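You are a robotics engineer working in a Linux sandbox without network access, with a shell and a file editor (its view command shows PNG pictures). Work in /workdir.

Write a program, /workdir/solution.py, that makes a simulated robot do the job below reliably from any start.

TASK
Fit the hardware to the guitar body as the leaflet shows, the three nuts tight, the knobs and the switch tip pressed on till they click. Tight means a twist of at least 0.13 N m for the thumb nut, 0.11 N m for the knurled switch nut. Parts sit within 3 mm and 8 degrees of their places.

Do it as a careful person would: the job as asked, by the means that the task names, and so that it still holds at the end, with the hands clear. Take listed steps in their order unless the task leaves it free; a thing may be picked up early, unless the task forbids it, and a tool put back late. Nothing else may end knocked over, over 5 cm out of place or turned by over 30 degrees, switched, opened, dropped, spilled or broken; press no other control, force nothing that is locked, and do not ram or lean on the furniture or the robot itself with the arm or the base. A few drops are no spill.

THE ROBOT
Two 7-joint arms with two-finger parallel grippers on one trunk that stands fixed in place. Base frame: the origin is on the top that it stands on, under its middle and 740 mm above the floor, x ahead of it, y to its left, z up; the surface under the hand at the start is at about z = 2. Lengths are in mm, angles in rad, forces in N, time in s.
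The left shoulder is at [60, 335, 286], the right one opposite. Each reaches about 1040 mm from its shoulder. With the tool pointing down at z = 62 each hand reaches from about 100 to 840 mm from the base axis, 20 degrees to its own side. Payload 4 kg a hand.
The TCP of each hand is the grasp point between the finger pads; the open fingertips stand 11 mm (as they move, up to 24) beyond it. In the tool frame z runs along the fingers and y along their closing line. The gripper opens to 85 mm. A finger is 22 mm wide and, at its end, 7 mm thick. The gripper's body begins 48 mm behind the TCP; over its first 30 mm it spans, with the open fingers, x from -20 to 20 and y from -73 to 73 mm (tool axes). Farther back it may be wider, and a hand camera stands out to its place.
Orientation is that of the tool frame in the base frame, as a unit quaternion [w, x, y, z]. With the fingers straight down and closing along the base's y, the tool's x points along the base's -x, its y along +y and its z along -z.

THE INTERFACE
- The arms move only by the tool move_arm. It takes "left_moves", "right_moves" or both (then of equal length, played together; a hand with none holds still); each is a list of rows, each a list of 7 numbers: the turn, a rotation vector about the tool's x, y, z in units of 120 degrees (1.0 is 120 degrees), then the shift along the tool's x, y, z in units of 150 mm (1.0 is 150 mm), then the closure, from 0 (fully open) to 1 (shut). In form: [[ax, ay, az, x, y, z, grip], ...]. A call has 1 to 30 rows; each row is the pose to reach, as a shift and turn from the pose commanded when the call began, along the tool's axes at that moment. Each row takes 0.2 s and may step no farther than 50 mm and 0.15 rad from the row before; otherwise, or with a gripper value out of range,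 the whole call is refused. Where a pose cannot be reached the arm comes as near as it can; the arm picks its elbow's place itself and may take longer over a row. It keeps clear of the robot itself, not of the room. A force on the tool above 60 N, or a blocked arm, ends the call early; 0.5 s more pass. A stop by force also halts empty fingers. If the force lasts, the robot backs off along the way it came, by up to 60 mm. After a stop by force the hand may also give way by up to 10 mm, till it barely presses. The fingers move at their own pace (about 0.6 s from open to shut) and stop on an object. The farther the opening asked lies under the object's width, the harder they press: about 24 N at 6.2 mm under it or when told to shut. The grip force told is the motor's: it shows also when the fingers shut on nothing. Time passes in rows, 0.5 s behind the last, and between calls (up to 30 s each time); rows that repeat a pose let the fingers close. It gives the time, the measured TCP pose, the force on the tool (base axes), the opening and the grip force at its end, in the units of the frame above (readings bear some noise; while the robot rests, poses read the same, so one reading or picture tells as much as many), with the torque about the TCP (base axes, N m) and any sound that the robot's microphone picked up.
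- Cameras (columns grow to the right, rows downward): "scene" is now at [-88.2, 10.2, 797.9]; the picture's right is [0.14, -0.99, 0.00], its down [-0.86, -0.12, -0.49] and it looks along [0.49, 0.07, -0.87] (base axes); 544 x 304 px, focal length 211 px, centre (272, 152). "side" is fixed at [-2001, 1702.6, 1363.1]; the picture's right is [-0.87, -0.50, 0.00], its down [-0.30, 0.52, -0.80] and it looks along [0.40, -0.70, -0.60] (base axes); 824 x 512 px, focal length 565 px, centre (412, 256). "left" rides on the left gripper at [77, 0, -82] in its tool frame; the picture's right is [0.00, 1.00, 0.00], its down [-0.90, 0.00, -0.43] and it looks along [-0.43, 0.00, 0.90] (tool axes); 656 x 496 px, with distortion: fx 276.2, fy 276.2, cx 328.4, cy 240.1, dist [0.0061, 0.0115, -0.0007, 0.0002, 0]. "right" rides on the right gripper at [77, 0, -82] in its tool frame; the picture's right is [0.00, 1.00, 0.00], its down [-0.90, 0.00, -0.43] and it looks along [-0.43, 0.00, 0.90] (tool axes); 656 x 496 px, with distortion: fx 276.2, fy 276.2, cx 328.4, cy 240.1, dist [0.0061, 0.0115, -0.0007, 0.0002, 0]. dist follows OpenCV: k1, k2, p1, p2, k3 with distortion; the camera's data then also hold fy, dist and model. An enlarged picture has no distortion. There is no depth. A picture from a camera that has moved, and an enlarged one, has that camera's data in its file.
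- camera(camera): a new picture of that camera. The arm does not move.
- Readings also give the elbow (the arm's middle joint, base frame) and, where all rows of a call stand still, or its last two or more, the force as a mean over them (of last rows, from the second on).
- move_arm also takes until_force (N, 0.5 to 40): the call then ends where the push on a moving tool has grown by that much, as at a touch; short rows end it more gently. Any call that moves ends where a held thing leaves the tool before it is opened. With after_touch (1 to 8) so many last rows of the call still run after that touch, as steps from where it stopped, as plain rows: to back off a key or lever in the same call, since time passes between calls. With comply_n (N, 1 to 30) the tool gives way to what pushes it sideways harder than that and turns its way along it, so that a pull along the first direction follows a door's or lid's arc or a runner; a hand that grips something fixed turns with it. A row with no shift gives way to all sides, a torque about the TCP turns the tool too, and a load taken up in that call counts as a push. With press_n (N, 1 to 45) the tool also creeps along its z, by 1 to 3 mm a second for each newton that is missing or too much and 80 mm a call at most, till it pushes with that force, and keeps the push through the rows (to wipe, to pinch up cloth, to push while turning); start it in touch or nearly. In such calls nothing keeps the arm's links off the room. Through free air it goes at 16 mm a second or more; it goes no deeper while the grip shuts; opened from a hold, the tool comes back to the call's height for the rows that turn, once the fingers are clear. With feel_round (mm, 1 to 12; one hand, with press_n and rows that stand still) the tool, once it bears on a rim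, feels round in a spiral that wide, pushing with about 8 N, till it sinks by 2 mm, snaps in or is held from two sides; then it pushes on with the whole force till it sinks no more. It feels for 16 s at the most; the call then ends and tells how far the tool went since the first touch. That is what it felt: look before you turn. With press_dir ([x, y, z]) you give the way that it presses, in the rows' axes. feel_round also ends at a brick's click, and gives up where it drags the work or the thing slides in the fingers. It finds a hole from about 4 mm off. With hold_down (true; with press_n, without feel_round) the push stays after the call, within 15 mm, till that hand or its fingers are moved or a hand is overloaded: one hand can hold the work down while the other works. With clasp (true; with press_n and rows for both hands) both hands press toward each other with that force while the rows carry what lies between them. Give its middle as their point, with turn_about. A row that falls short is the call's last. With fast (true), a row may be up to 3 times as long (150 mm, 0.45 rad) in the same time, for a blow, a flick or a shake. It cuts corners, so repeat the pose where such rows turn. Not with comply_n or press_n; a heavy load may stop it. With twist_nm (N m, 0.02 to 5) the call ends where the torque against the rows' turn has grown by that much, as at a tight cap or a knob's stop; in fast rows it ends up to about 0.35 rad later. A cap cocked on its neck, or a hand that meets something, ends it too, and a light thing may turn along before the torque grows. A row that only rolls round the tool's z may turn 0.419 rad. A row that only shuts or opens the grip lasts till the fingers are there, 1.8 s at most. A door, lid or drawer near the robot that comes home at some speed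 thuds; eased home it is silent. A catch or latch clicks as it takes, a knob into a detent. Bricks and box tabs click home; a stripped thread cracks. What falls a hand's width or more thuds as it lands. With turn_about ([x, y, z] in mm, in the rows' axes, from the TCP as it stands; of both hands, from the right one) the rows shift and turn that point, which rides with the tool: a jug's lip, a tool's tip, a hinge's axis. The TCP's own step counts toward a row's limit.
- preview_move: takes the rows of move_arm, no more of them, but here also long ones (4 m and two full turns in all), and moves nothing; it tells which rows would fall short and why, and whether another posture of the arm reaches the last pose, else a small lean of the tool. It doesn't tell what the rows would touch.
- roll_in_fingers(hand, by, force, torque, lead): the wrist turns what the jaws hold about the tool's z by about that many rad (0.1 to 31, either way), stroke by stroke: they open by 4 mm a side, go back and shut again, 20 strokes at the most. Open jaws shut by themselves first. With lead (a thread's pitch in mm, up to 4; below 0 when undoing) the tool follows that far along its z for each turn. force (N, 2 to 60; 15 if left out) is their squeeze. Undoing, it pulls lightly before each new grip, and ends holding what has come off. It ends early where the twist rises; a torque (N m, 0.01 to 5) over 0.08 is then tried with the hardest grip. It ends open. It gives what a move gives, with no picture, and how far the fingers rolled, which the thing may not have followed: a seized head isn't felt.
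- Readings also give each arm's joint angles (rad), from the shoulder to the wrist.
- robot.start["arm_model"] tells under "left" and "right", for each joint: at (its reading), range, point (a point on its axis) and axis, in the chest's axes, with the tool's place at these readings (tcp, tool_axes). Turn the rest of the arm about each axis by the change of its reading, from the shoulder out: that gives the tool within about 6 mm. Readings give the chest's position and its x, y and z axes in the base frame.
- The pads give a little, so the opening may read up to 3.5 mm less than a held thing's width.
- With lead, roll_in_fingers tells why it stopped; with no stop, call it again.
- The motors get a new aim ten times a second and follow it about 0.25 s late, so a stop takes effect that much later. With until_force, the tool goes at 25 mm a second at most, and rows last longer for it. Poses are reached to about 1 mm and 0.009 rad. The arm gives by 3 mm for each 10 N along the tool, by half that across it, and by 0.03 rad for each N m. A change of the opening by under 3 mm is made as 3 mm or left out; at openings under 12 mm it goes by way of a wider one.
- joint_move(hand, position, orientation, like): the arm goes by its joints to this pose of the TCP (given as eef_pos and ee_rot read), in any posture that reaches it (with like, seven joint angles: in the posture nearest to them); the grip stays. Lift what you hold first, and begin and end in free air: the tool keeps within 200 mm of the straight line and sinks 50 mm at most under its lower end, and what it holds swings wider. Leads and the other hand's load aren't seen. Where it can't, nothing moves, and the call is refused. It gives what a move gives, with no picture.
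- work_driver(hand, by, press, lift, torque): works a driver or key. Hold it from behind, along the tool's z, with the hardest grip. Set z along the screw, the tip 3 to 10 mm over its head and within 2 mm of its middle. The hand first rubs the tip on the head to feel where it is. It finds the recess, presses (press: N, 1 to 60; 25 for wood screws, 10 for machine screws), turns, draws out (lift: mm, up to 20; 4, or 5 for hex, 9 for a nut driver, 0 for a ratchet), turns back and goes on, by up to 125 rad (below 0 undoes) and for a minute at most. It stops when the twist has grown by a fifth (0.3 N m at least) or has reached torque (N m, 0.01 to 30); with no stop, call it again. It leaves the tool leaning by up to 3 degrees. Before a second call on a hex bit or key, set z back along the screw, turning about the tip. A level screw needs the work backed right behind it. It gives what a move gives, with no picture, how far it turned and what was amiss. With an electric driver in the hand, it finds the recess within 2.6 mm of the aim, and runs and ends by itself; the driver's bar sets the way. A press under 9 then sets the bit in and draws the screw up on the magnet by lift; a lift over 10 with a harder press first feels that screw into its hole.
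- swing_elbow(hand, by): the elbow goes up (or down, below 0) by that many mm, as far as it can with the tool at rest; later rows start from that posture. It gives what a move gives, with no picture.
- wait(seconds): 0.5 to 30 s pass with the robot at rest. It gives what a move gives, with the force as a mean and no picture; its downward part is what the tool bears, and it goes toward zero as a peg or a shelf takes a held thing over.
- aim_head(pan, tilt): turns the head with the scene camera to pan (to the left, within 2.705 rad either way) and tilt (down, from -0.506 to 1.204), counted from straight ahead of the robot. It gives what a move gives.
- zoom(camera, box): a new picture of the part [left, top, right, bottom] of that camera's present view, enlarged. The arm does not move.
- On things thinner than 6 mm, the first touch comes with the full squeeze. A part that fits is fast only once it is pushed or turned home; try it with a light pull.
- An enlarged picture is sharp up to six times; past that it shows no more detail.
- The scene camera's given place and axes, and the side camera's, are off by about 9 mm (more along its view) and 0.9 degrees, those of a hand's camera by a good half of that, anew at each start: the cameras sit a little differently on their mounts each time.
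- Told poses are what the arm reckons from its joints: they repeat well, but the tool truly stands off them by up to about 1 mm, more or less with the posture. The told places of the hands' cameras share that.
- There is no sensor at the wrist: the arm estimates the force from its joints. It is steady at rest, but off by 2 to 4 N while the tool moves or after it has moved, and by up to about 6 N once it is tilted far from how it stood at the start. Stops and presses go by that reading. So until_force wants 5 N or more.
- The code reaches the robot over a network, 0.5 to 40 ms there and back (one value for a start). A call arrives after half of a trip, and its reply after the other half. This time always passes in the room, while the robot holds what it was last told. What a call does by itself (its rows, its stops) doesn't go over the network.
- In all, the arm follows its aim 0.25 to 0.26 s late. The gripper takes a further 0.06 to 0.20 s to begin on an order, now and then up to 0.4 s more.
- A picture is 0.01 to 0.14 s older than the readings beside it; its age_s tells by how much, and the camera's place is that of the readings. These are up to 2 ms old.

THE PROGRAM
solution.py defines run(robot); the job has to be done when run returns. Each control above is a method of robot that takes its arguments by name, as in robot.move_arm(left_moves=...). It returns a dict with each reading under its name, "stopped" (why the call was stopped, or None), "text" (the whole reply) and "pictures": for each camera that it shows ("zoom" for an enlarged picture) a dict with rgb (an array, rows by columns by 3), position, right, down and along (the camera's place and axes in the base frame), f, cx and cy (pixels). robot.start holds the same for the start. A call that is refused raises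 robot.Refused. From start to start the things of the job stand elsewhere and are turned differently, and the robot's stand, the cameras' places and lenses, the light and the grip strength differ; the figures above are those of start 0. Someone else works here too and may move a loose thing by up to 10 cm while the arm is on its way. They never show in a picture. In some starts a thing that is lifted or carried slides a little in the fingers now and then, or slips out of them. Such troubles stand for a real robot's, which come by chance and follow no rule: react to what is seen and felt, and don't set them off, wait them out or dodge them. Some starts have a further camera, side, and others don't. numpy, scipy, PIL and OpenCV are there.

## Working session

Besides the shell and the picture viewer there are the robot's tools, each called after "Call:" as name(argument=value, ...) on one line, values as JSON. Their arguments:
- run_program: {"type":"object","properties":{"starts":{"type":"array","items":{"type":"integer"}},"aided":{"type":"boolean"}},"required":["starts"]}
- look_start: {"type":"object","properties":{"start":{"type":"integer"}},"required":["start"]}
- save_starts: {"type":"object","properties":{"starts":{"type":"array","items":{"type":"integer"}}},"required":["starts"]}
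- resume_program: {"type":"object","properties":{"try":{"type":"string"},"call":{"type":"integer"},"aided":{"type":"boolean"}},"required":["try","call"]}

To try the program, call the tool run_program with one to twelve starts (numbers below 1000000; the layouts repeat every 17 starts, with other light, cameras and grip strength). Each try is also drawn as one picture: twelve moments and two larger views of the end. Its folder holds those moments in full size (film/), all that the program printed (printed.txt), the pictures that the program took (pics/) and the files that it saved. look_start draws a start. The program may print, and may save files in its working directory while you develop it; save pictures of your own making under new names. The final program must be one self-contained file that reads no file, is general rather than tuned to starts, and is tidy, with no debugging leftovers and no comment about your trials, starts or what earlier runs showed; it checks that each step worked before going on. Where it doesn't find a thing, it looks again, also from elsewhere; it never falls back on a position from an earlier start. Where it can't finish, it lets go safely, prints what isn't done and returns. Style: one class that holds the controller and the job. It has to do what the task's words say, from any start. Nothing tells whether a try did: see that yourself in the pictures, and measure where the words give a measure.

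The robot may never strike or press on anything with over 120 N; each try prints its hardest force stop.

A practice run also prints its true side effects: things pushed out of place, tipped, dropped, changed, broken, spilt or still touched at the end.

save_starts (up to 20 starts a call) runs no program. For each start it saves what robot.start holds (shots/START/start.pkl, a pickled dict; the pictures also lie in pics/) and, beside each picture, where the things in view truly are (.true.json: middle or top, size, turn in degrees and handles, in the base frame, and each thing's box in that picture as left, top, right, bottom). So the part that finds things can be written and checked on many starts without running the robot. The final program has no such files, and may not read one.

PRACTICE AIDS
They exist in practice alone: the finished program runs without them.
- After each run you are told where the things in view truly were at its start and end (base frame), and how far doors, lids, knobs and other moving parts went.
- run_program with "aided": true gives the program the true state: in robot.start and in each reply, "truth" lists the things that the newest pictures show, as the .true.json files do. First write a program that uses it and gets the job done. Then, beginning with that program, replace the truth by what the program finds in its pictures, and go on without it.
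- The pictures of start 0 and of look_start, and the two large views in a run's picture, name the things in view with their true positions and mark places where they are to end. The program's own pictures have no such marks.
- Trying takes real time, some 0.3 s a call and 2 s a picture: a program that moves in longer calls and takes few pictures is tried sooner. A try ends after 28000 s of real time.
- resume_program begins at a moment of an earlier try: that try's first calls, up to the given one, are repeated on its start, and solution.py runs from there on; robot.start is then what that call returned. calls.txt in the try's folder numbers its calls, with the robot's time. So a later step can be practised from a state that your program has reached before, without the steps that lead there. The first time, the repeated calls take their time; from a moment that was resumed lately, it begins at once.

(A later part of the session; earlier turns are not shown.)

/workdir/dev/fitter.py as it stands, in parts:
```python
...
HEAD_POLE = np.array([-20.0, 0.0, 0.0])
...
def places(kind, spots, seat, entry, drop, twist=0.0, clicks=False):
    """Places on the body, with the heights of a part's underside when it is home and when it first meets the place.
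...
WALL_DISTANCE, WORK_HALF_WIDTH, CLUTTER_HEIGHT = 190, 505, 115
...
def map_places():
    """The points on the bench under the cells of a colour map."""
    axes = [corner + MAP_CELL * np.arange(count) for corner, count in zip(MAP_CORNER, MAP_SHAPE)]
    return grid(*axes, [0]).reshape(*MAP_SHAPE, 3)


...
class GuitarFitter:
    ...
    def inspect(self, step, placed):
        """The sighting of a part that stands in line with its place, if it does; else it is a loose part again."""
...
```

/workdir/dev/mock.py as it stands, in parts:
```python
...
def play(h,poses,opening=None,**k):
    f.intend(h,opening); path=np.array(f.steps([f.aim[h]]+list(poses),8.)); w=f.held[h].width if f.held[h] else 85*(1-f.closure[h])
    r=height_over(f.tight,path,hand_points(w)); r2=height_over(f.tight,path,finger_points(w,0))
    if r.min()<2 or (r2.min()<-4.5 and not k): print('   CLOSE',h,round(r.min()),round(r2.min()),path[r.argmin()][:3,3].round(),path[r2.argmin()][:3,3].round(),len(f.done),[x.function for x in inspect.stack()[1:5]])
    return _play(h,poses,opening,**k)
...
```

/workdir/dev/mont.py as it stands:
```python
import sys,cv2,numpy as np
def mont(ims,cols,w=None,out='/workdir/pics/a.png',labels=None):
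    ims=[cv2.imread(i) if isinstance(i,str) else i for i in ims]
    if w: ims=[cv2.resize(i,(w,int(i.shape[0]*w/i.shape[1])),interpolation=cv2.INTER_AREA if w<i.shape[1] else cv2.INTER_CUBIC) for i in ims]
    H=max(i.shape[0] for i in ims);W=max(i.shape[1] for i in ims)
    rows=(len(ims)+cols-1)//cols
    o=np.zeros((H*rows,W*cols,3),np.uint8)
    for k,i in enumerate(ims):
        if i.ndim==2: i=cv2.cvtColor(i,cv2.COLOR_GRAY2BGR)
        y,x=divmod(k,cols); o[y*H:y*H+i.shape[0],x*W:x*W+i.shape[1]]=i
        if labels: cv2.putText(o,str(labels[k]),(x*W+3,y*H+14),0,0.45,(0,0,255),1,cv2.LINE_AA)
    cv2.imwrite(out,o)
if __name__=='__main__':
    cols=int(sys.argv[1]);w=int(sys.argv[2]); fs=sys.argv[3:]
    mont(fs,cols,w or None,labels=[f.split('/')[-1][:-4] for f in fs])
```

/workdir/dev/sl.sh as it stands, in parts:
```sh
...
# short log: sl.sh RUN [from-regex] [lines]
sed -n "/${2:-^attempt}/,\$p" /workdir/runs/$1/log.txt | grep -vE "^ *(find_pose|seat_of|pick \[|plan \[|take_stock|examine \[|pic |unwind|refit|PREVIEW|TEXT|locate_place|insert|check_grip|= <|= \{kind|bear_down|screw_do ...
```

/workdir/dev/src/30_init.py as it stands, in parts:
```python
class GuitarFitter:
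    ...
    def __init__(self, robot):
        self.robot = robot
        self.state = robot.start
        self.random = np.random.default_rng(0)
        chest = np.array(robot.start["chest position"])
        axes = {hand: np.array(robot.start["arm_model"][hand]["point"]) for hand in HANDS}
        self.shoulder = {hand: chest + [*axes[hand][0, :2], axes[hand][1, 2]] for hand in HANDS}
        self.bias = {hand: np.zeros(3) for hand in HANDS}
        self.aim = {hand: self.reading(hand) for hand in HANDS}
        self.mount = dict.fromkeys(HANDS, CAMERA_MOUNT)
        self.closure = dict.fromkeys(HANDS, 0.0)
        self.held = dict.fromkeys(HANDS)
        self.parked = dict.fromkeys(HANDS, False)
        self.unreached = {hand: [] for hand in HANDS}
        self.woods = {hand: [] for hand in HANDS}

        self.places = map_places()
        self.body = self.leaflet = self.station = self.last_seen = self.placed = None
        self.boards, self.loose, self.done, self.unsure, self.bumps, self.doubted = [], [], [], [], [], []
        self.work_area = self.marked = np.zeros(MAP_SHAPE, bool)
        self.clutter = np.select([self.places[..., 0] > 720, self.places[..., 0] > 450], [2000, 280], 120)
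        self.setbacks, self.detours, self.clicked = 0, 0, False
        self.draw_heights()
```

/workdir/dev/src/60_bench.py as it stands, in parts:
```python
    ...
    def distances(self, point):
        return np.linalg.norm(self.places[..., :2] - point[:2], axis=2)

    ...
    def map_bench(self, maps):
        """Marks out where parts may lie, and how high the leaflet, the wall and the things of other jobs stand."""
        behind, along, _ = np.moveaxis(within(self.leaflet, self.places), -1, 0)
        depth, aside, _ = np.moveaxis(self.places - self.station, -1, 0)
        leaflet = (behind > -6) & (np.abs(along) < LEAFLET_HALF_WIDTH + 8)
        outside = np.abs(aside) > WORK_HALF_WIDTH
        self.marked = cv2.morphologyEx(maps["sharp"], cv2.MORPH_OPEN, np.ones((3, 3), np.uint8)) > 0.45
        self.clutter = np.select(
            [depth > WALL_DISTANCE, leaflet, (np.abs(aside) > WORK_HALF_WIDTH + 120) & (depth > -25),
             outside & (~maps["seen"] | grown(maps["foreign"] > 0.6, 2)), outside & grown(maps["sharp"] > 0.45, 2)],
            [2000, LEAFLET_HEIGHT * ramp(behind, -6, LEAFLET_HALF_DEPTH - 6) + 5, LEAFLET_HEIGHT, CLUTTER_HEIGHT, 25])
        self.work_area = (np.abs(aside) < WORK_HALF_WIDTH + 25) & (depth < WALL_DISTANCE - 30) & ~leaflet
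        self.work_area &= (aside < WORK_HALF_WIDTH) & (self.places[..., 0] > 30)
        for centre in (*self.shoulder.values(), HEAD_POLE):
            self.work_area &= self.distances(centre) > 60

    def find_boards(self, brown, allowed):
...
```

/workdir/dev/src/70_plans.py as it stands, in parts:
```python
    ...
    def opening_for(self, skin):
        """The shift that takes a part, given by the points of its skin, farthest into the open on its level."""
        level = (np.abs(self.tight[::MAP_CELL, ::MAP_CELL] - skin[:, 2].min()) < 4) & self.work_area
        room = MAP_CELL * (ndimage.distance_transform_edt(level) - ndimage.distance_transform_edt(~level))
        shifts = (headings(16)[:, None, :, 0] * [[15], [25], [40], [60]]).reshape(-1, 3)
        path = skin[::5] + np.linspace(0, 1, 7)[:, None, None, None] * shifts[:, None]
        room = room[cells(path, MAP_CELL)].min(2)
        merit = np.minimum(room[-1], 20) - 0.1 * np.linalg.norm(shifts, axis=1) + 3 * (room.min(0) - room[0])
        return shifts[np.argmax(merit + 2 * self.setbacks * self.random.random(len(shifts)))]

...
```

```bash
cd /workdir/dev; grep -hE "CLOSE|: |Error" /tmp/mock*.txt | grep -vE "set_fingers|press_home" | cut -c1-150 | head -20; python3 - <<'EOF'
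def sub(fn, a, b):
    p='src/'+fn; s=open(p).read(); assert s.count(a)==1,(fn,a,s.count(a)); open(p,'w').write(s.replace(a,b))
sub('70_plans.py','''< 4) & self.work_area
''','''< 4) & self.work_area
        level &= self.column_distance > 130
''')
sub('60_bench.py','''        for centre in (*self.shoulder.values(), HEAD_POLE):
            self.work_area &= self.distances(centre) > 60
''','')
sub('60_bench.py','''(aside < WORK_HALF_WIDTH) & (self.places[..., 0] > 30)''','''(aside < WORK_HALF_WIDTH) & (self.places[..., 0] > 30) & (self.column_distance > 60)''')
sub('30_init.py','''        self.places = map_places()
''','''        self.places = map_places()
        self.column_distance = np.min([self.distances(foot) for foot in (*self.shoulder.values(), HEAD_POLE)], 0)
''')
s=open('mock.py').read()
s=s.replace("if r.min()<2 or (r2.min()<-4.5 and not k):","if r.min()<2 or (r2.min()<-4.5 and not k and not {'set_fingers','press_home'}&{x.function for x in inspect.stack()[1:4]}):")
open('mock.py','w').write(s)
EOF
./build.sh logged.py; export OMP_NUM_THREADS=1 OPENBLAS_NUM_THREADS=1; python3 mock.py 10 | head -12 | cut -c1-150
```

```text
pickup ring: the arm cannot get there
pickup ring: the arm cannot get there
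   CLOSE left -51 5 [148. -27.  57.] [148.  -4.  35.] 8 ['line', 'let_go', 'lg', 'set_down']
   CLOSE left -44 34 [148. -27.  64.] [148. -27.  64.] 8 ['follow', 'unwind', 'park', 'fly']
pick humbucker [ 326. -322.   18.] T89 right w70 direct=False cost7 tilt39 strain0.7
pick pickup ring [ 155. -385.   -0.] T1 left w4 direct=False cost10 tilt9 strain2.3
pickup ring: the arm cannot get there
pick pickup ring [ 155. -385.   -0.] T1 left w4 direct=False cost18 tilt9 strain9.3
pickup ring: the arm cannot get there
drag pickup ring [ 155. -385.   -0.]
pick pickup ring [ 215. -385.   -0.] T0 left w9.5 direct=False cost11 tilt10 strain2.4
pick knurled switch nut [ 576. -323.   -1.] T1 right w18.6 direct=False cost8 tilt30 strain0.5
pick switch tip [ 548. -468.   23.] T88 right w11.4 direct=True cost8 tilt28 strain0.8
pick cream tone knob [310. 162.   9.] T87 left w21.8 direct=False cost9 tilt7 strain0.1
All parts are fitted.
```

```bash
cd /workdir/dev; for r in 392 393 400; do echo == $r; grep -E "inspected|!!" /workdir/runs/024_start$r/log.txt | grep -v "^ !!" | sed -E 's/ home \[.*fast/ fast/; s/ +/ /g' | cut -c1-130; done
```

```text
== 392
 inspected 0.75 [-0.29 -0.59 0.41] TRUE [328.0, 219.0, 45.0] yaw94.0 T0 z[32.0, 58.0] fast=True
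 inspected 0.88 [ 0.06 -0.1 0.36] TRUE [336.0, 121.0, 45.0] yaw-86.0 T0 z[32.0, 58.0] fast=True
 inspected 0.73 [ 0.06 0.84 -0.66] TRUE [329.0, 219.0, 50.0] yaw-86.0 T0 z[46.0, 54.0] fast=True
 inspected 0.72 [ 0.66 0.75 -0.05] TRUE [337.0, 121.0, 50.0] yaw-86.0 T0 z[46.0, 54.0] fast=True
 inspected 0.79 [ 0.29 0.17 -0.61] TRUE [431.0, 90.0, 47.0] yaw-107.0 T0 z[46.0, 48.0] fast=True
 inspected 0.64 [ 0.02 -0.29 0.46] TRUE [288.0, 260.0, 48.0] yaw9.0 T0 z[32.0, 64.0] fast=True
 inspected 0.66 [ 0.8 -0.13 0.45] TRUE [362.0, 265.0, 48.0] yaw96.0 T0 z[32.0, 64.0] fast=True
 inspected 0.84 [ 0.12 0.32 -0.54] TRUE [321.0, 308.0, 53.0] yaw-85.0 T0 z[46.0, 60.0] fast=True
 inspected 0.78 [0.15 0.99 0.19] TRUE [326.0, 263.0, 61.0] yaw94.0 T0 z[54.0, 69.0] fast=True
 inspected 0.59 [-0.14 -0.28 0.08] TRUE [430.0, 90.0, 52.0] yaw38.0 T0 z[48.0, 56.0] fast=True
 inspected 0.63 [-0.61 -0.26 0.45] TRUE [280.0, 305.0, 66.0] yaw142.0 T0 z[60.0, 72.0] fast=False
 inspected 0.65 [-0.54 -0.26 0.52] TRUE [280.0, 305.0, 66.0] yaw139.0 T0 z[60.0, 72.0] fast=True
 inspected 0.63 [-0.18 0.43 0.28] TRUE [362.0, 312.0, 66.0] yaw-1.0 T0 z[60.0, 72.0] fast=True
 inspected 0.75 [ 0.06 -0.02 0.3 ] fast=True
 inspected 0.63 [-0.14 -1.11 -0.22] TRUE [192.0, 282.0, 57.0] yaw-17.0 T0 z[49.0, 66.0] fast=True
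 inspected 0.60 [-0.52 -0.36 -0.85] TRUE [209.0, 350.0, 57.0] yaw157.0 T0 z[49.0, 66.0] fast=True
 inspected 0.62 [-0.77 -0.73 -0.77] TRUE [233.0, 253.0, 57.0] yaw-168.0 T0 z[49.0, 66.0] fast=True
 inspected 0.63 [-0.58 -0.62 -0.87] TRUE [234.0, 314.0, 57.0] yaw-43.0 T0 z[49.0, 66.0] fast=True
== 393
 inspected 0.70 [0.06 0.11 0.16] TRUE [365.0, 24.0, 45.0] yaw90.0 T0 z[32.0, 58.0] fast=True
 inspected 0.78 [0.7 0.14 0.59] TRUE [365.0, -74.0, 45.0] yaw-90.0 T0 z[32.0, 58.0] fast=True
 inspected 0.73 [ 0.31 -0.41 -0.72] TRUE [365.0, 24.0, 50.0] yaw90.0 T0 z[46.0, 54.0] fast=True
 inspected 0.77 [-0.02 0.16 -0.27] TRUE [365.0, -75.0, 50.0] yaw90.0 T0 z[46.0, 54.0] fast=True
 inspected 0.79 [0.66 0.31 0.1 ] TRUE [457.0, -112.0, 47.0] yaw-64.0 T0 z[46.0, 48.0] fast=True
 inspected 0.66 [ 0.13 -0.21 -0.43] TRUE [328.0, 68.0, 48.0] yaw-5.0 T0 z[32.0, 64.0] fast=True
 inspected 0.64 [ 0.33 -0.6 -0.02] TRUE [402.0, 68.0, 48.0] yaw169.0 T0 z[32.0, 64.0] fast=True
 inspected 0.85 [ 0.48 0.46 -0.02] TRUE [365.0, 114.0, 53.0] yaw-90.0 T0 z[46.0, 60.0] fast=True
 inspected 0.81 [ 0.14 0.57 -0.69] TRUE [366.0, 68.0, 61.0] yaw90.0 T0 z[54.0, 69.0] fast=True
 !! it is no longer where it was
 inspected 0.60 [-0.24 0.07 1.12] TRUE [457.0, -112.0, 52.0] yaw42.0 T0 z[48.0, 56.0] fast=True
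 inspected 0.63 [-0.02 -1.41 0.36] TRUE [324.0, 114.0, 66.0] yaw169.0 T0 z[60.0, 72.0] fast=True
 inspected 0.61 [ 0.01 -0.1 -0.08] TRUE [406.0, 114.0, 66.0] yaw24.0 T0 z[60.0, 72.0] fast=True
 inspected 0.71 [-0.04 -0.09 -0.91] fast=True
 inspected 0.50 [-0.61 -0.18 0.06] TRUE [235.0, 98.0, 57.0] yaw-143.0 T0 z[49.0, 66.0] fast=True
 inspected 0.64 [ 0.33 -0.46 -0.48] TRUE [257.0, 164.0, 57.0] yaw-67.0 T0 z[49.0, 66.0] fast=True
 inspected 0.64 [ 0.08 -0.06 -0.13] TRUE [273.0, 66.0, 57.0] yaw-101.0 T0 z[49.0, 66.0] fast=True
 inspected 0.66 [ 0.03 0.4 -0.28] TRUE [279.0, 126.0, 57.0] yaw65.0 T0 z[49.0, 66.0] fast=True
== 400
 inspected 0.78 [ 0.18 -0.4 1.11] TRUE [365.0, 24.0, 45.0] yaw-90.0 T0 z[32.0, 58.0] fast=True
 inspected 0.80 [ 0.1 -0.4 -0.57] TRUE [365.0, -74.0, 45.0] yaw90.0 T0 z[32.0, 58.0] fast=True
 !! it slipped out of the fingers
 !! it slipped out of the fingers
 inspected 0.74 [-0.49 -1.51 -0.08] TRUE [364.0, 25.0, 50.0] yaw90.0 T180 z[46.0, 54.0] fast=True
 !! it slipped out of the fingers
 !! it slipped out of the fingers
 !! it slipped out of the fingers
 !! it slipped out of the fingers
 inspected 0.76 [ 0.27 -0.01 -0.27] TRUE [365.0, -75.0, 50.0] yaw-90.0 T180 z[46.0, 54.0] fast=True
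 inspected 0.78 [0.62 0.49 0.07] TRUE [457.0, -112.0, 47.0] yaw-71.0 T0 z[46.0, 48.0] fast=True
 inspected 0.66 [-0.14 -0.38 0.16] TRUE [328.0, 68.0, 48.0] yaw142.0 T0 z[32.0, 64.0] fast=True
 !! it slipped out of the fingers
 inspected 0.61 [ 0.42 -0.2 0.74] TRUE [402.0, 68.0, 48.0] yaw27.0 T0 z[32.0, 64.0] fast=True
 inspected 0.80 [ 0.44 -0.15 -0.75] TRUE [365.0, 114.0, 53.0] yaw90.0 T0 z[46.0, 60.0] fast=True
 inspected 0.79 [-0.12 -0.1 0.07] TRUE [364.0, 68.0, 61.0] yaw-90.0 T0 z[54.0, 69.0] fast=True
 inspected 0.63 [-0.01 0.54 2.24] TRUE [457.0, -112.0, 54.0] yaw-97.0 T0 z[50.0, 58.0] fast=False
 inspected 0.57 [-0.09 0.96 -0.21] TRUE [457.0, -112.0, 52.0] yaw-94.0 T0 z[48.0, 56.0] fast=True
 inspected 0.64 [ 0.07 -0.01 0.28] TRUE [324.0, 114.0, 66.0] yaw43.0 T0 z[60.0, 72.0] fast=True
 inspected 0.62 [-0.2 -0.66 0.99] TRUE [405.0, 115.0, 66.0] yaw-26.0 T0 z[60.0, 72.0] fast=True
 inspected 0.74 [-0.33 0. -0.69] TRUE [457.0, -111.0, 68.0] yaw108.0 T1 z[59.0, 77.0] fast=True
 inspected 0.61 [-0.32 -0.09 -0.02] TRUE [234.0, 98.0, 57.0] yaw147.0 T0 z[49.0, 66.0] fast=True
 !! it slipped out of the fingers
 !! it slipped out of the fingers
 inspected 0.58 [ 0.11 -0.27 -1.01] TRUE [256.0, 164.0, 57.0] yaw-60.0 T0 z[49.0, 66.0] fast=True
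 inspected 0.65 [ 0.11 -0.04 -0.27] TRUE [273.0, 66.0, 57.0] yaw83.0 T0 z[49.0, 66.0] fast=True
 inspected 0.62 [ 0.7 0.25 -0.2 ] TRUE [278.0, 126.0, 57.0] yaw-85.0 T0 z[49.0, 66.0] fast=True
```

```bash
cd /workdir/dev; grep -hE "examined TRUE.*T(1[0-9][0-9]) .*(pickup ring|switch ring)" /workdir/runs/0*/log.txt | cut -c1-140 | head; awk '/^attempt \[step2\]/{c=1} /^attempt \[step4\]/{c=0} c' /workdir/runs/024_start400/log.txt | grep -vE "find_pose|unwind|joint_move|support|seat_of|^ *= |examine \[|plan \[|refit" | sed -E 's/merit=[0-9.]+ //g; s/ +/ /g; s/aimerr.*//; s/M\[[^]]*\]//; s/stopped in row//; s/part=\{kind=//' | cut -c1-210 | head -90
```

```text
     examined TRUE [431.0, -41.0, 47.0] yaw180.0 T180 z[46.0, 48.0] est [430.38 -38.54  46.31] switch ring 0.78 z[-0.01 -0.02  1.  ]
    examined TRUE [437.0, -38.0, 47.0] yaw-178.0 T180 z[46.0, 48.0] est [436.6  -36.27  46.68] switch ring 0.69 z[ 0.   -0.02  1.  ]
    examined TRUE [439.0, -31.0, 47.0] yaw-179.0 T180 z[46.0, 48.0] est [439.4  -28.7   46.54] switch ring 0.75 z[0.01 0.   1.  ]
    examined TRUE [444.0, -27.0, 47.0] yaw-177.0 T180 z[46.0, 48.0] est [444.35 -25.29  45.94] switch ring 0.69 z[ 0.   -0.01  1.  ]
    examined TRUE [449.0, -13.0, 47.0] yaw-177.0 T180 z[46.0, 48.0] est [448.95 -11.52  46.49] switch ring 0.74 z[-0. -0.  1.]
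    examined TRUE [451.0, -12.0, 47.0] yaw177.0 T180 z[46.0, 48.0] est [450.68 -10.44  46.56] switch ring 0.67 z[-0.01 -0.    1.  ]
    examined TRUE [451.0, -8.0, 47.0] yaw176.0 T180 z[46.0, 48.0] est [451.02  -6.    46.13] switch ring 0.67 z[ 0.01 -0.01  1.  ]
    examined TRUE [447.0, -15.0, 47.0] yaw176.0 T180 z[46.0, 48.0] est [447.35 -12.93  46.06] switch ring 0.65 z[ 0.01 -0.    1.  ]
    examined TRUE [443.0, -23.0, 47.0] yaw174.0 T180 z[46.0, 48.0] est [443.46 -21.92  46.15] switch ring 0.66 z[0.01 0.   1.  ]
    examined TRUE [447.0, -17.0, 47.0] yaw174.0 T180 z[46.0, 48.0] est [447.2  -15.07  46.58] switch ring 0.75 z[ 0.   -0.01  1.  ]
attempt [step2] #312 t681.5 cpu146
 pick [{pickup ring pose=<[ 418.73 -426.66 9.63] z[-0. -0.21 0.98] yaw-6.83> share=0.85} hand=right width=47 pose=<[ 418.65 -431.11 30.13] z[ 0. 0.21 -0.98] yaw-97.10> gap=6. direct=True cost=1.21}] #312 t681.5
 pic v78 right at [ 421. -431. 66.] tilt12 
 #319 move_arm right [8.] -> t701.8 [418.3, -431.2, 30.9] F[0.4, -3.2, 0.0]  w59.2 STOP=None {}
 #321 move_arm right [14.] -> t704.5 [418.5, -430.6, 44.9] F[0.7, -2.5, 0.0]  w47.2 STOP=None {}
 width 47.2 inhand <[ 0. 0. 20.98] z[-0. 0. -1.] yaw-90.00>
 insert [right step2] #322 t705.8 cpu147
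 locate_place [right step2] #322 t705.8 cpu147
 #324 move_arm right [] -> t710.5 [364.3, 34.0, 155.5] F[0.0, -0.2, 0.4]  w6.4 STOP= 21 (right hand): the held thing left the tool; the commanded pose is now the mea {}
 !! it slipped out of the fingers
 !! it slipped out of the fingers
 !! it slipped out of the fingers
attempt [step2] #326 t714.1 cpu147
 pic v79 right at [422. 89. 265.] tilt9 
 pic v80 right at [222. 75. 230.] tilt19 
 take_stock [[v79 v80] 3] #332 t719.6 cpu148
 pic v81 right at [367. 51. 143.] tilt0 
 pic v82 right at [369. -55. 144.] tilt0 
 examined TRUE [439.0, -3.0, 50.0] yaw175.0 T180 z[46.0, 54.0] est [438.76 -3.6 49.54] pickup ring 0.91 z[-0. 0. 1.]
 pick [{pickup ring pose=<[438.78 -3.6 45.54] z[-0. 0. 1.] yaw174.72> share=0.911} hand=right width=47 pose=<[438.7 -3.58 69.52] z[ 0. -0. -1.] yaw84.72> gap=6. direct=True cost=2.276}] #338 t727.3 cpu158
 pic v83 right at [439. -3. 105.] tilt0 
 #343 move_arm right [8.] -> t743.1 [438.4, -3.4, 71.2] F[0.7, -3.3, 3.3]  w59.2 STOP=None {}
 #345 move_arm right [14.] -> t746.1 [438.7, -4.1, 84.2] F[0.8, -1.4, -0.3]  w46.8 STOP=None {}
 width 46.8 inhand <[ 0. 0. 23.98] z[-0. -0. -1.] yaw-90.00>
 insert [right step2] #346 t747.5 cpu159
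 locate_place [right step2] #346 t747.5 cpu159
 pic v84 right at [410. -53. 149.] tilt0 
 pic v85 right at [306. -45. 148.] tilt0 
 check_grip [right] #354 t755.7 cpu159
 pic v86 right at [365. 25. 98.] tilt0 
 infingers moved [ 0.49 -0.02 0.91] rot [ 0.02 -0.33 -0.01] share 0.84
 inhand <[ 0.47 -0.02 24.88] z[ 0.01 0. -1. ] yaw-90.01> TRUE [365.0, 25.0, 76.0] yaw90.0 T180 z[72.0, 80.0] est [366.05 24.63 77.48]
 #358 move_arm right [8.] -> t761.2 [364.9, 24.9, 73.2] F[0.7, -2.6, 4.9]  w46.8 STOP=None {}
 inspect [step2 {hand=right home=<[365.38 24.12 45.75] z[ 0. -0. 1.] yaw-90.08> seat=<[364.77 24.1 70.63] z[ 0.01 -0. -1. ] yaw-0.09> rise=0. tries=0 fast=True opening=54.}] #360 t764.9 cpu160
 pic v87 right at [293. 78. 145.] tilt0 
 pic v88 right at [293. -29. 145.] tilt0 
 inspected 0.74 [-0.49 -1.51 -0.08] TRUE [364.0, 25.0, 50.0] yaw90.0 T180 z[46.0, 54.0] home [365.38 24.12 49.75] fast=True
attempt [step3] #366 t769.0 cpu160
 pick [{pickup ring pose=<[ 318.52 -241.84 10.37] z[0.01 0.46 0.89] yaw92.82> share=0.54} hand=right width=9.5 pose=<[ 359.18 -235.58 30.66] z[-0.03 0.05 -1. ] yaw91.82> gap=6. direct=False cost=6.201}] #366 t7
 pic v89 right at [ 360. -236. 67.] tilt3 
 #371 move_arm right [8.] -> t779.6 [358.9, -234.6, 32.9] F[1.3, -1.3, 1.7]  w22.0 STOP=None {}
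 #373 move_arm right [14.] -> t782.4 [359.8, -234.0, 46.8] F[0.4, -0.8, -0.1]  w9.2 STOP=None {}
 width 9.2 inhand <[ -6. -40.2 21.26] z[ 0.5 -0. -0.87] yaw-0.00>
 set_down [right step3] #374 t783.7 cpu162
 #377 move_arm right [8.] -> t792.6 [147.2, 127.9, 29.7] F[1.1, -2.4, 5.0]  w9.2 STOP=None {}
 pic v90 right at [217. 141. 110.] tilt0 
 pic v91 right at [218. 35. 110.] tilt0 
 examined TRUE [145.0, 87.0, 4.0] yaw1.0 T0 z[0.0, 8.0] est [145.4 87.23 2.97] pickup ring 0.85 z[-0. 0. 1.]
attempt [step3] #385 t800.5 cpu165
 pick [{pickup ring pose=<[145.4 87.23 -1.03] z[-0. 0. 1.] yaw0.52> share=0.847} hand=right width=47 pose=<[145.38 87.24 21.94] z[ 0. -0. -1.] yaw90.52> gap=6. direct=True cost=1.236}] #385 t800.5 cpu166
 pic v92 right at [145. 88. 58.] tilt0 
 #393 move_arm right [8.] -> t818.6 [145.8, 86.9, 22.5] F[-0.6, -0.7, 0.7]  w59.2 STOP=None {}
 #395 move_arm right [14.] -> t821.3 [145.9, 87.7, 37.3] F[0.5, -0.7, 0.2]  w46.8 STOP=None {}
 width 46.8 inhand <[ 0. 0. 22.98] z[-0. -0. -1.] yaw90.00>
 insert [right step3] #396 t822.6 cpu166
 locate_place [right step3] #396 t822.6 cpu166
 #398 move_arm right [] -> t826.8 [417.7, -147.7, 151.1] F[0.1, -0.4, 0.3]  w10.4 STOP= 19 (right hand): the held thing left the tool; the commanded pose is now the mea {}
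 !! it slipped out of the fingers
 !! it slipped out of the fingers
 !! it slipped out of the fingers
attempt [step3] #400 t830.2 cpu166
 pic v93 right at [ 510. -216. 250.] tilt0 
 pic v94 right at [ 373. -186. 254.] tilt9 
 take_stock [[v93 v94] 3] #406 t835.2 cpu167
 pic v95 right at [ 462. -174. 145.] tilt9 
 pic v96 right at [ 443. -254. 123.] tilt19 
 examined TRUE [431.0, -146.0, 50.0] yaw10.0 T0 z[46.0, 54.0] est [ 430.62 -147.06 49.13] pickup ring 0.89 z[-0. 0. 1.]
 pick [{pickup ring pose=<[ 430.63 -147.07 45.13] z[-0. 0. 1.] yaw10.04> share=0.889} hand=right width=47 pose=<[ 430.53 -147.05 68.1 ] z[ 0. -0. -1.] yaw100.03> gap=6. direct=True cost=1.114}] #412 t842.6 cpu1
 pic v97 right at [ 430. -147. 104.] tilt0 
 #417 move_arm right [8.] -> t858.2 [431.0, -146.8, 69.1] F[0.8, -1.5, 0.5]  w59.2 STOP=None {}
 #419 move_arm right [14.] -> t861.3 [431.1, -147.8, 82.9] F[0.9, -0.8, -0.7]  w46.8 STOP=None {}
 width 46.8 inhand <[ 0. -0. 22.98] z[ 0. 0. -1.] yaw90.00>
 insert [right step3] #420 t862.6 cpu179
 locate_place [right step3] #420 t862.6 cpu179
 pic v98 right at [ 429. -136. 149.] tilt0 
 #425 move_arm right [] -> t865.7 [325.2, -154.6, 149.8] F[2.7, -0.2, 0.2]  w36.0 STOP= 5 (right hand): the held thing left the tool; the commanded pose is now the meas {}
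 !! it slipped out of the fingers
 !! it slipped out of the fingers
 !! it slipped out of the fingers
attempt [step3] #427 t869.3 cpu179
 pic v99 right at [ 429. -205. 250.] tilt0 
 pic v100 right at [ 308. -185. 246.] tilt17 
 take_stock [[v99 v100] 3] #433 t875.0 cpu179
 pic v101 right at [ 314. -256. 112.] tilt9 
 pic v102 right at [ 307. -332. 93.] tilt24 
 examined TRUE [281.0, -230.0, 18.0] yaw-13.0 T166 z[2.0, 33.0] est [ 281.2 -230.53 16.71] pickup ring 0.85 z[-0.01 0.23 0.97]
 pick [{pickup ring pose=<[ 281.23 -231.46 12.82] z[-0.01 0.23 0.97] yaw166.62> share=0.852} hand=right width=47 pose=<[ 282.04 -222.76 32.31] z[ 0.01 -0.23 -0.97] yaw75.78> gap=6. direct=True cost=3.804}] #439
 pic v103 right at [ 280. -222. 68.] tilt13 
 #444 move_arm right [8.] -> t894.5 [282.7, -222.8, 33.4] F[1.8, 0.1, 0.9]  w58.8 STOP=None {}
 #446 move_arm right [14.] -> t897.6 [282.8, -222.7, 47.3] F[1.4, 0.1, 0.1]  w46.8 STOP=None {}
```

```bash
cd /workdir/dev; ls; wc -l src/*.py; ls ../runs | tail -20
```

```text
base0.py
blob.py
build.sh
cal007.pkl
cal010.pkl
col.py
collect.py
dims.py
ex2.py
exp1.py
exstat.py
few.py
fitter.py
load.py
logged.py
lv.py
m1.py
m2.py
m3.py
m4.py
m5.py
meas.py
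mock.py
mont.py
ortho.py
outl.py
ov.py
paper.pkl
pv.py
res.pkl
show.py
sl.sh
src
src_014
src_016
src_022
subset.py
sv.py
t1.py
t10.py
t11.py
t12.py
t13.py
t14.py
t2.py
t3.py
t4.py
t6.py
t7.py
t8.py
t9.py
tboard.py
tcal.py
tchart.py
tcol.py
tcol2.py
tcol3.py
tconf.py
tdark.py
tl.py
tmap.py
tmap2.py
tp2.py
tp3.py
tp4.py
tp5.py
tp6.py
tparts.py
tplan.py
tprof.py
tprof2.py
tslide.py
tstock.py
tworld.py
tworlds.py
w5.pkl
wd.py
worlds.pkl
worlds_old.pkl
    64 src/10_head.py
   113 src/20_util.py
   105 src/24_shapes.py
   163 src/26_parts.py
   146 src/28_edges.py
   129 src/29a_colours.py
   153 src/29b_pose.py
    31 src/30_init.py
   250 src/40_arm.py
    98 src/50_views.py
   209 src/60_bench.py
   138 src/70_plans.py
   282 src/80_job.py
  1881 total
020_start22
020_start39
020_start5
020_start56
021_start22
021_start39
021_start5
021_start56
022_start4
023_start374
023_start378
023_start379
023_start382
023_start388
023_start390
024_start392
024_start393
024_start397
024_start400
024_start401
```

```bash
cd /workdir/dev; cat pv.py; cat sl.sh; ls ../runs/024_start400 | head
```

```text
import sys,glob
sys.path.insert(0,'/workdir/dev')
from mont import mont
def files(run): return sorted(glob.glob(f'/workdir/runs/{run}/pics/*zoom.png'),key=lambda f:int(f.split('/')[-1].split('_')[0]))
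if __name__=='__main__':
    cols,w=int(sys.argv[1]),int(sys.argv[2]); ims=[];lab=[]
    for a in sys.argv[3:]:
        if 'start' in a: run=a; F=files(run)
        else: ims.append(F[int(a)]); lab.append(run[9:]+' v'+a)
    mont(ims,cols,w,labels=lab)
#!/bin/bash
# short log: sl.sh RUN [from-regex] [lines]
sed -n "/${2:-^attempt}/,\$p" /workdir/runs/$1/log.txt | grep -vE "^ *(find_pose|seat_of|pick \[|plan \[|take_stock|examine \[|pic |unwind|refit|PREVIEW|TEXT|locate_place|insert|check_grip|= <|= \{kind|bear_down|screw_down|press_home|inspect \[|= True|= False|set_down)|joint_move|move_arm \w+ \[\] .*STOP=None \{\}|STOP=None \{\}|STOP=None \{'stops so far[^,]*,[^,]*\}" | sed -E "s/,? ?'stopped in row[^}]*\}/}/; s/stopped in row [0-9]+ \((left|right) hand\): //; s/the force on the tool changed by as much as was asked[^{]*/FORCE /; s/; the command[^{]*/ /; s/M\[[^]]*\] //; s/merit=[0-9.]* //; s/^ +/ /; s/, /,/g; s/  +/ /g; s/'stops so far': '[^']*'//; s/'the (left|right) tool went since the first touch'/went/" | cut -c1-${4:-230} | head -${3:-100}
calls.txt
film
film.png
log.pkl
log.txt
pics
printed.txt
solution.py
```

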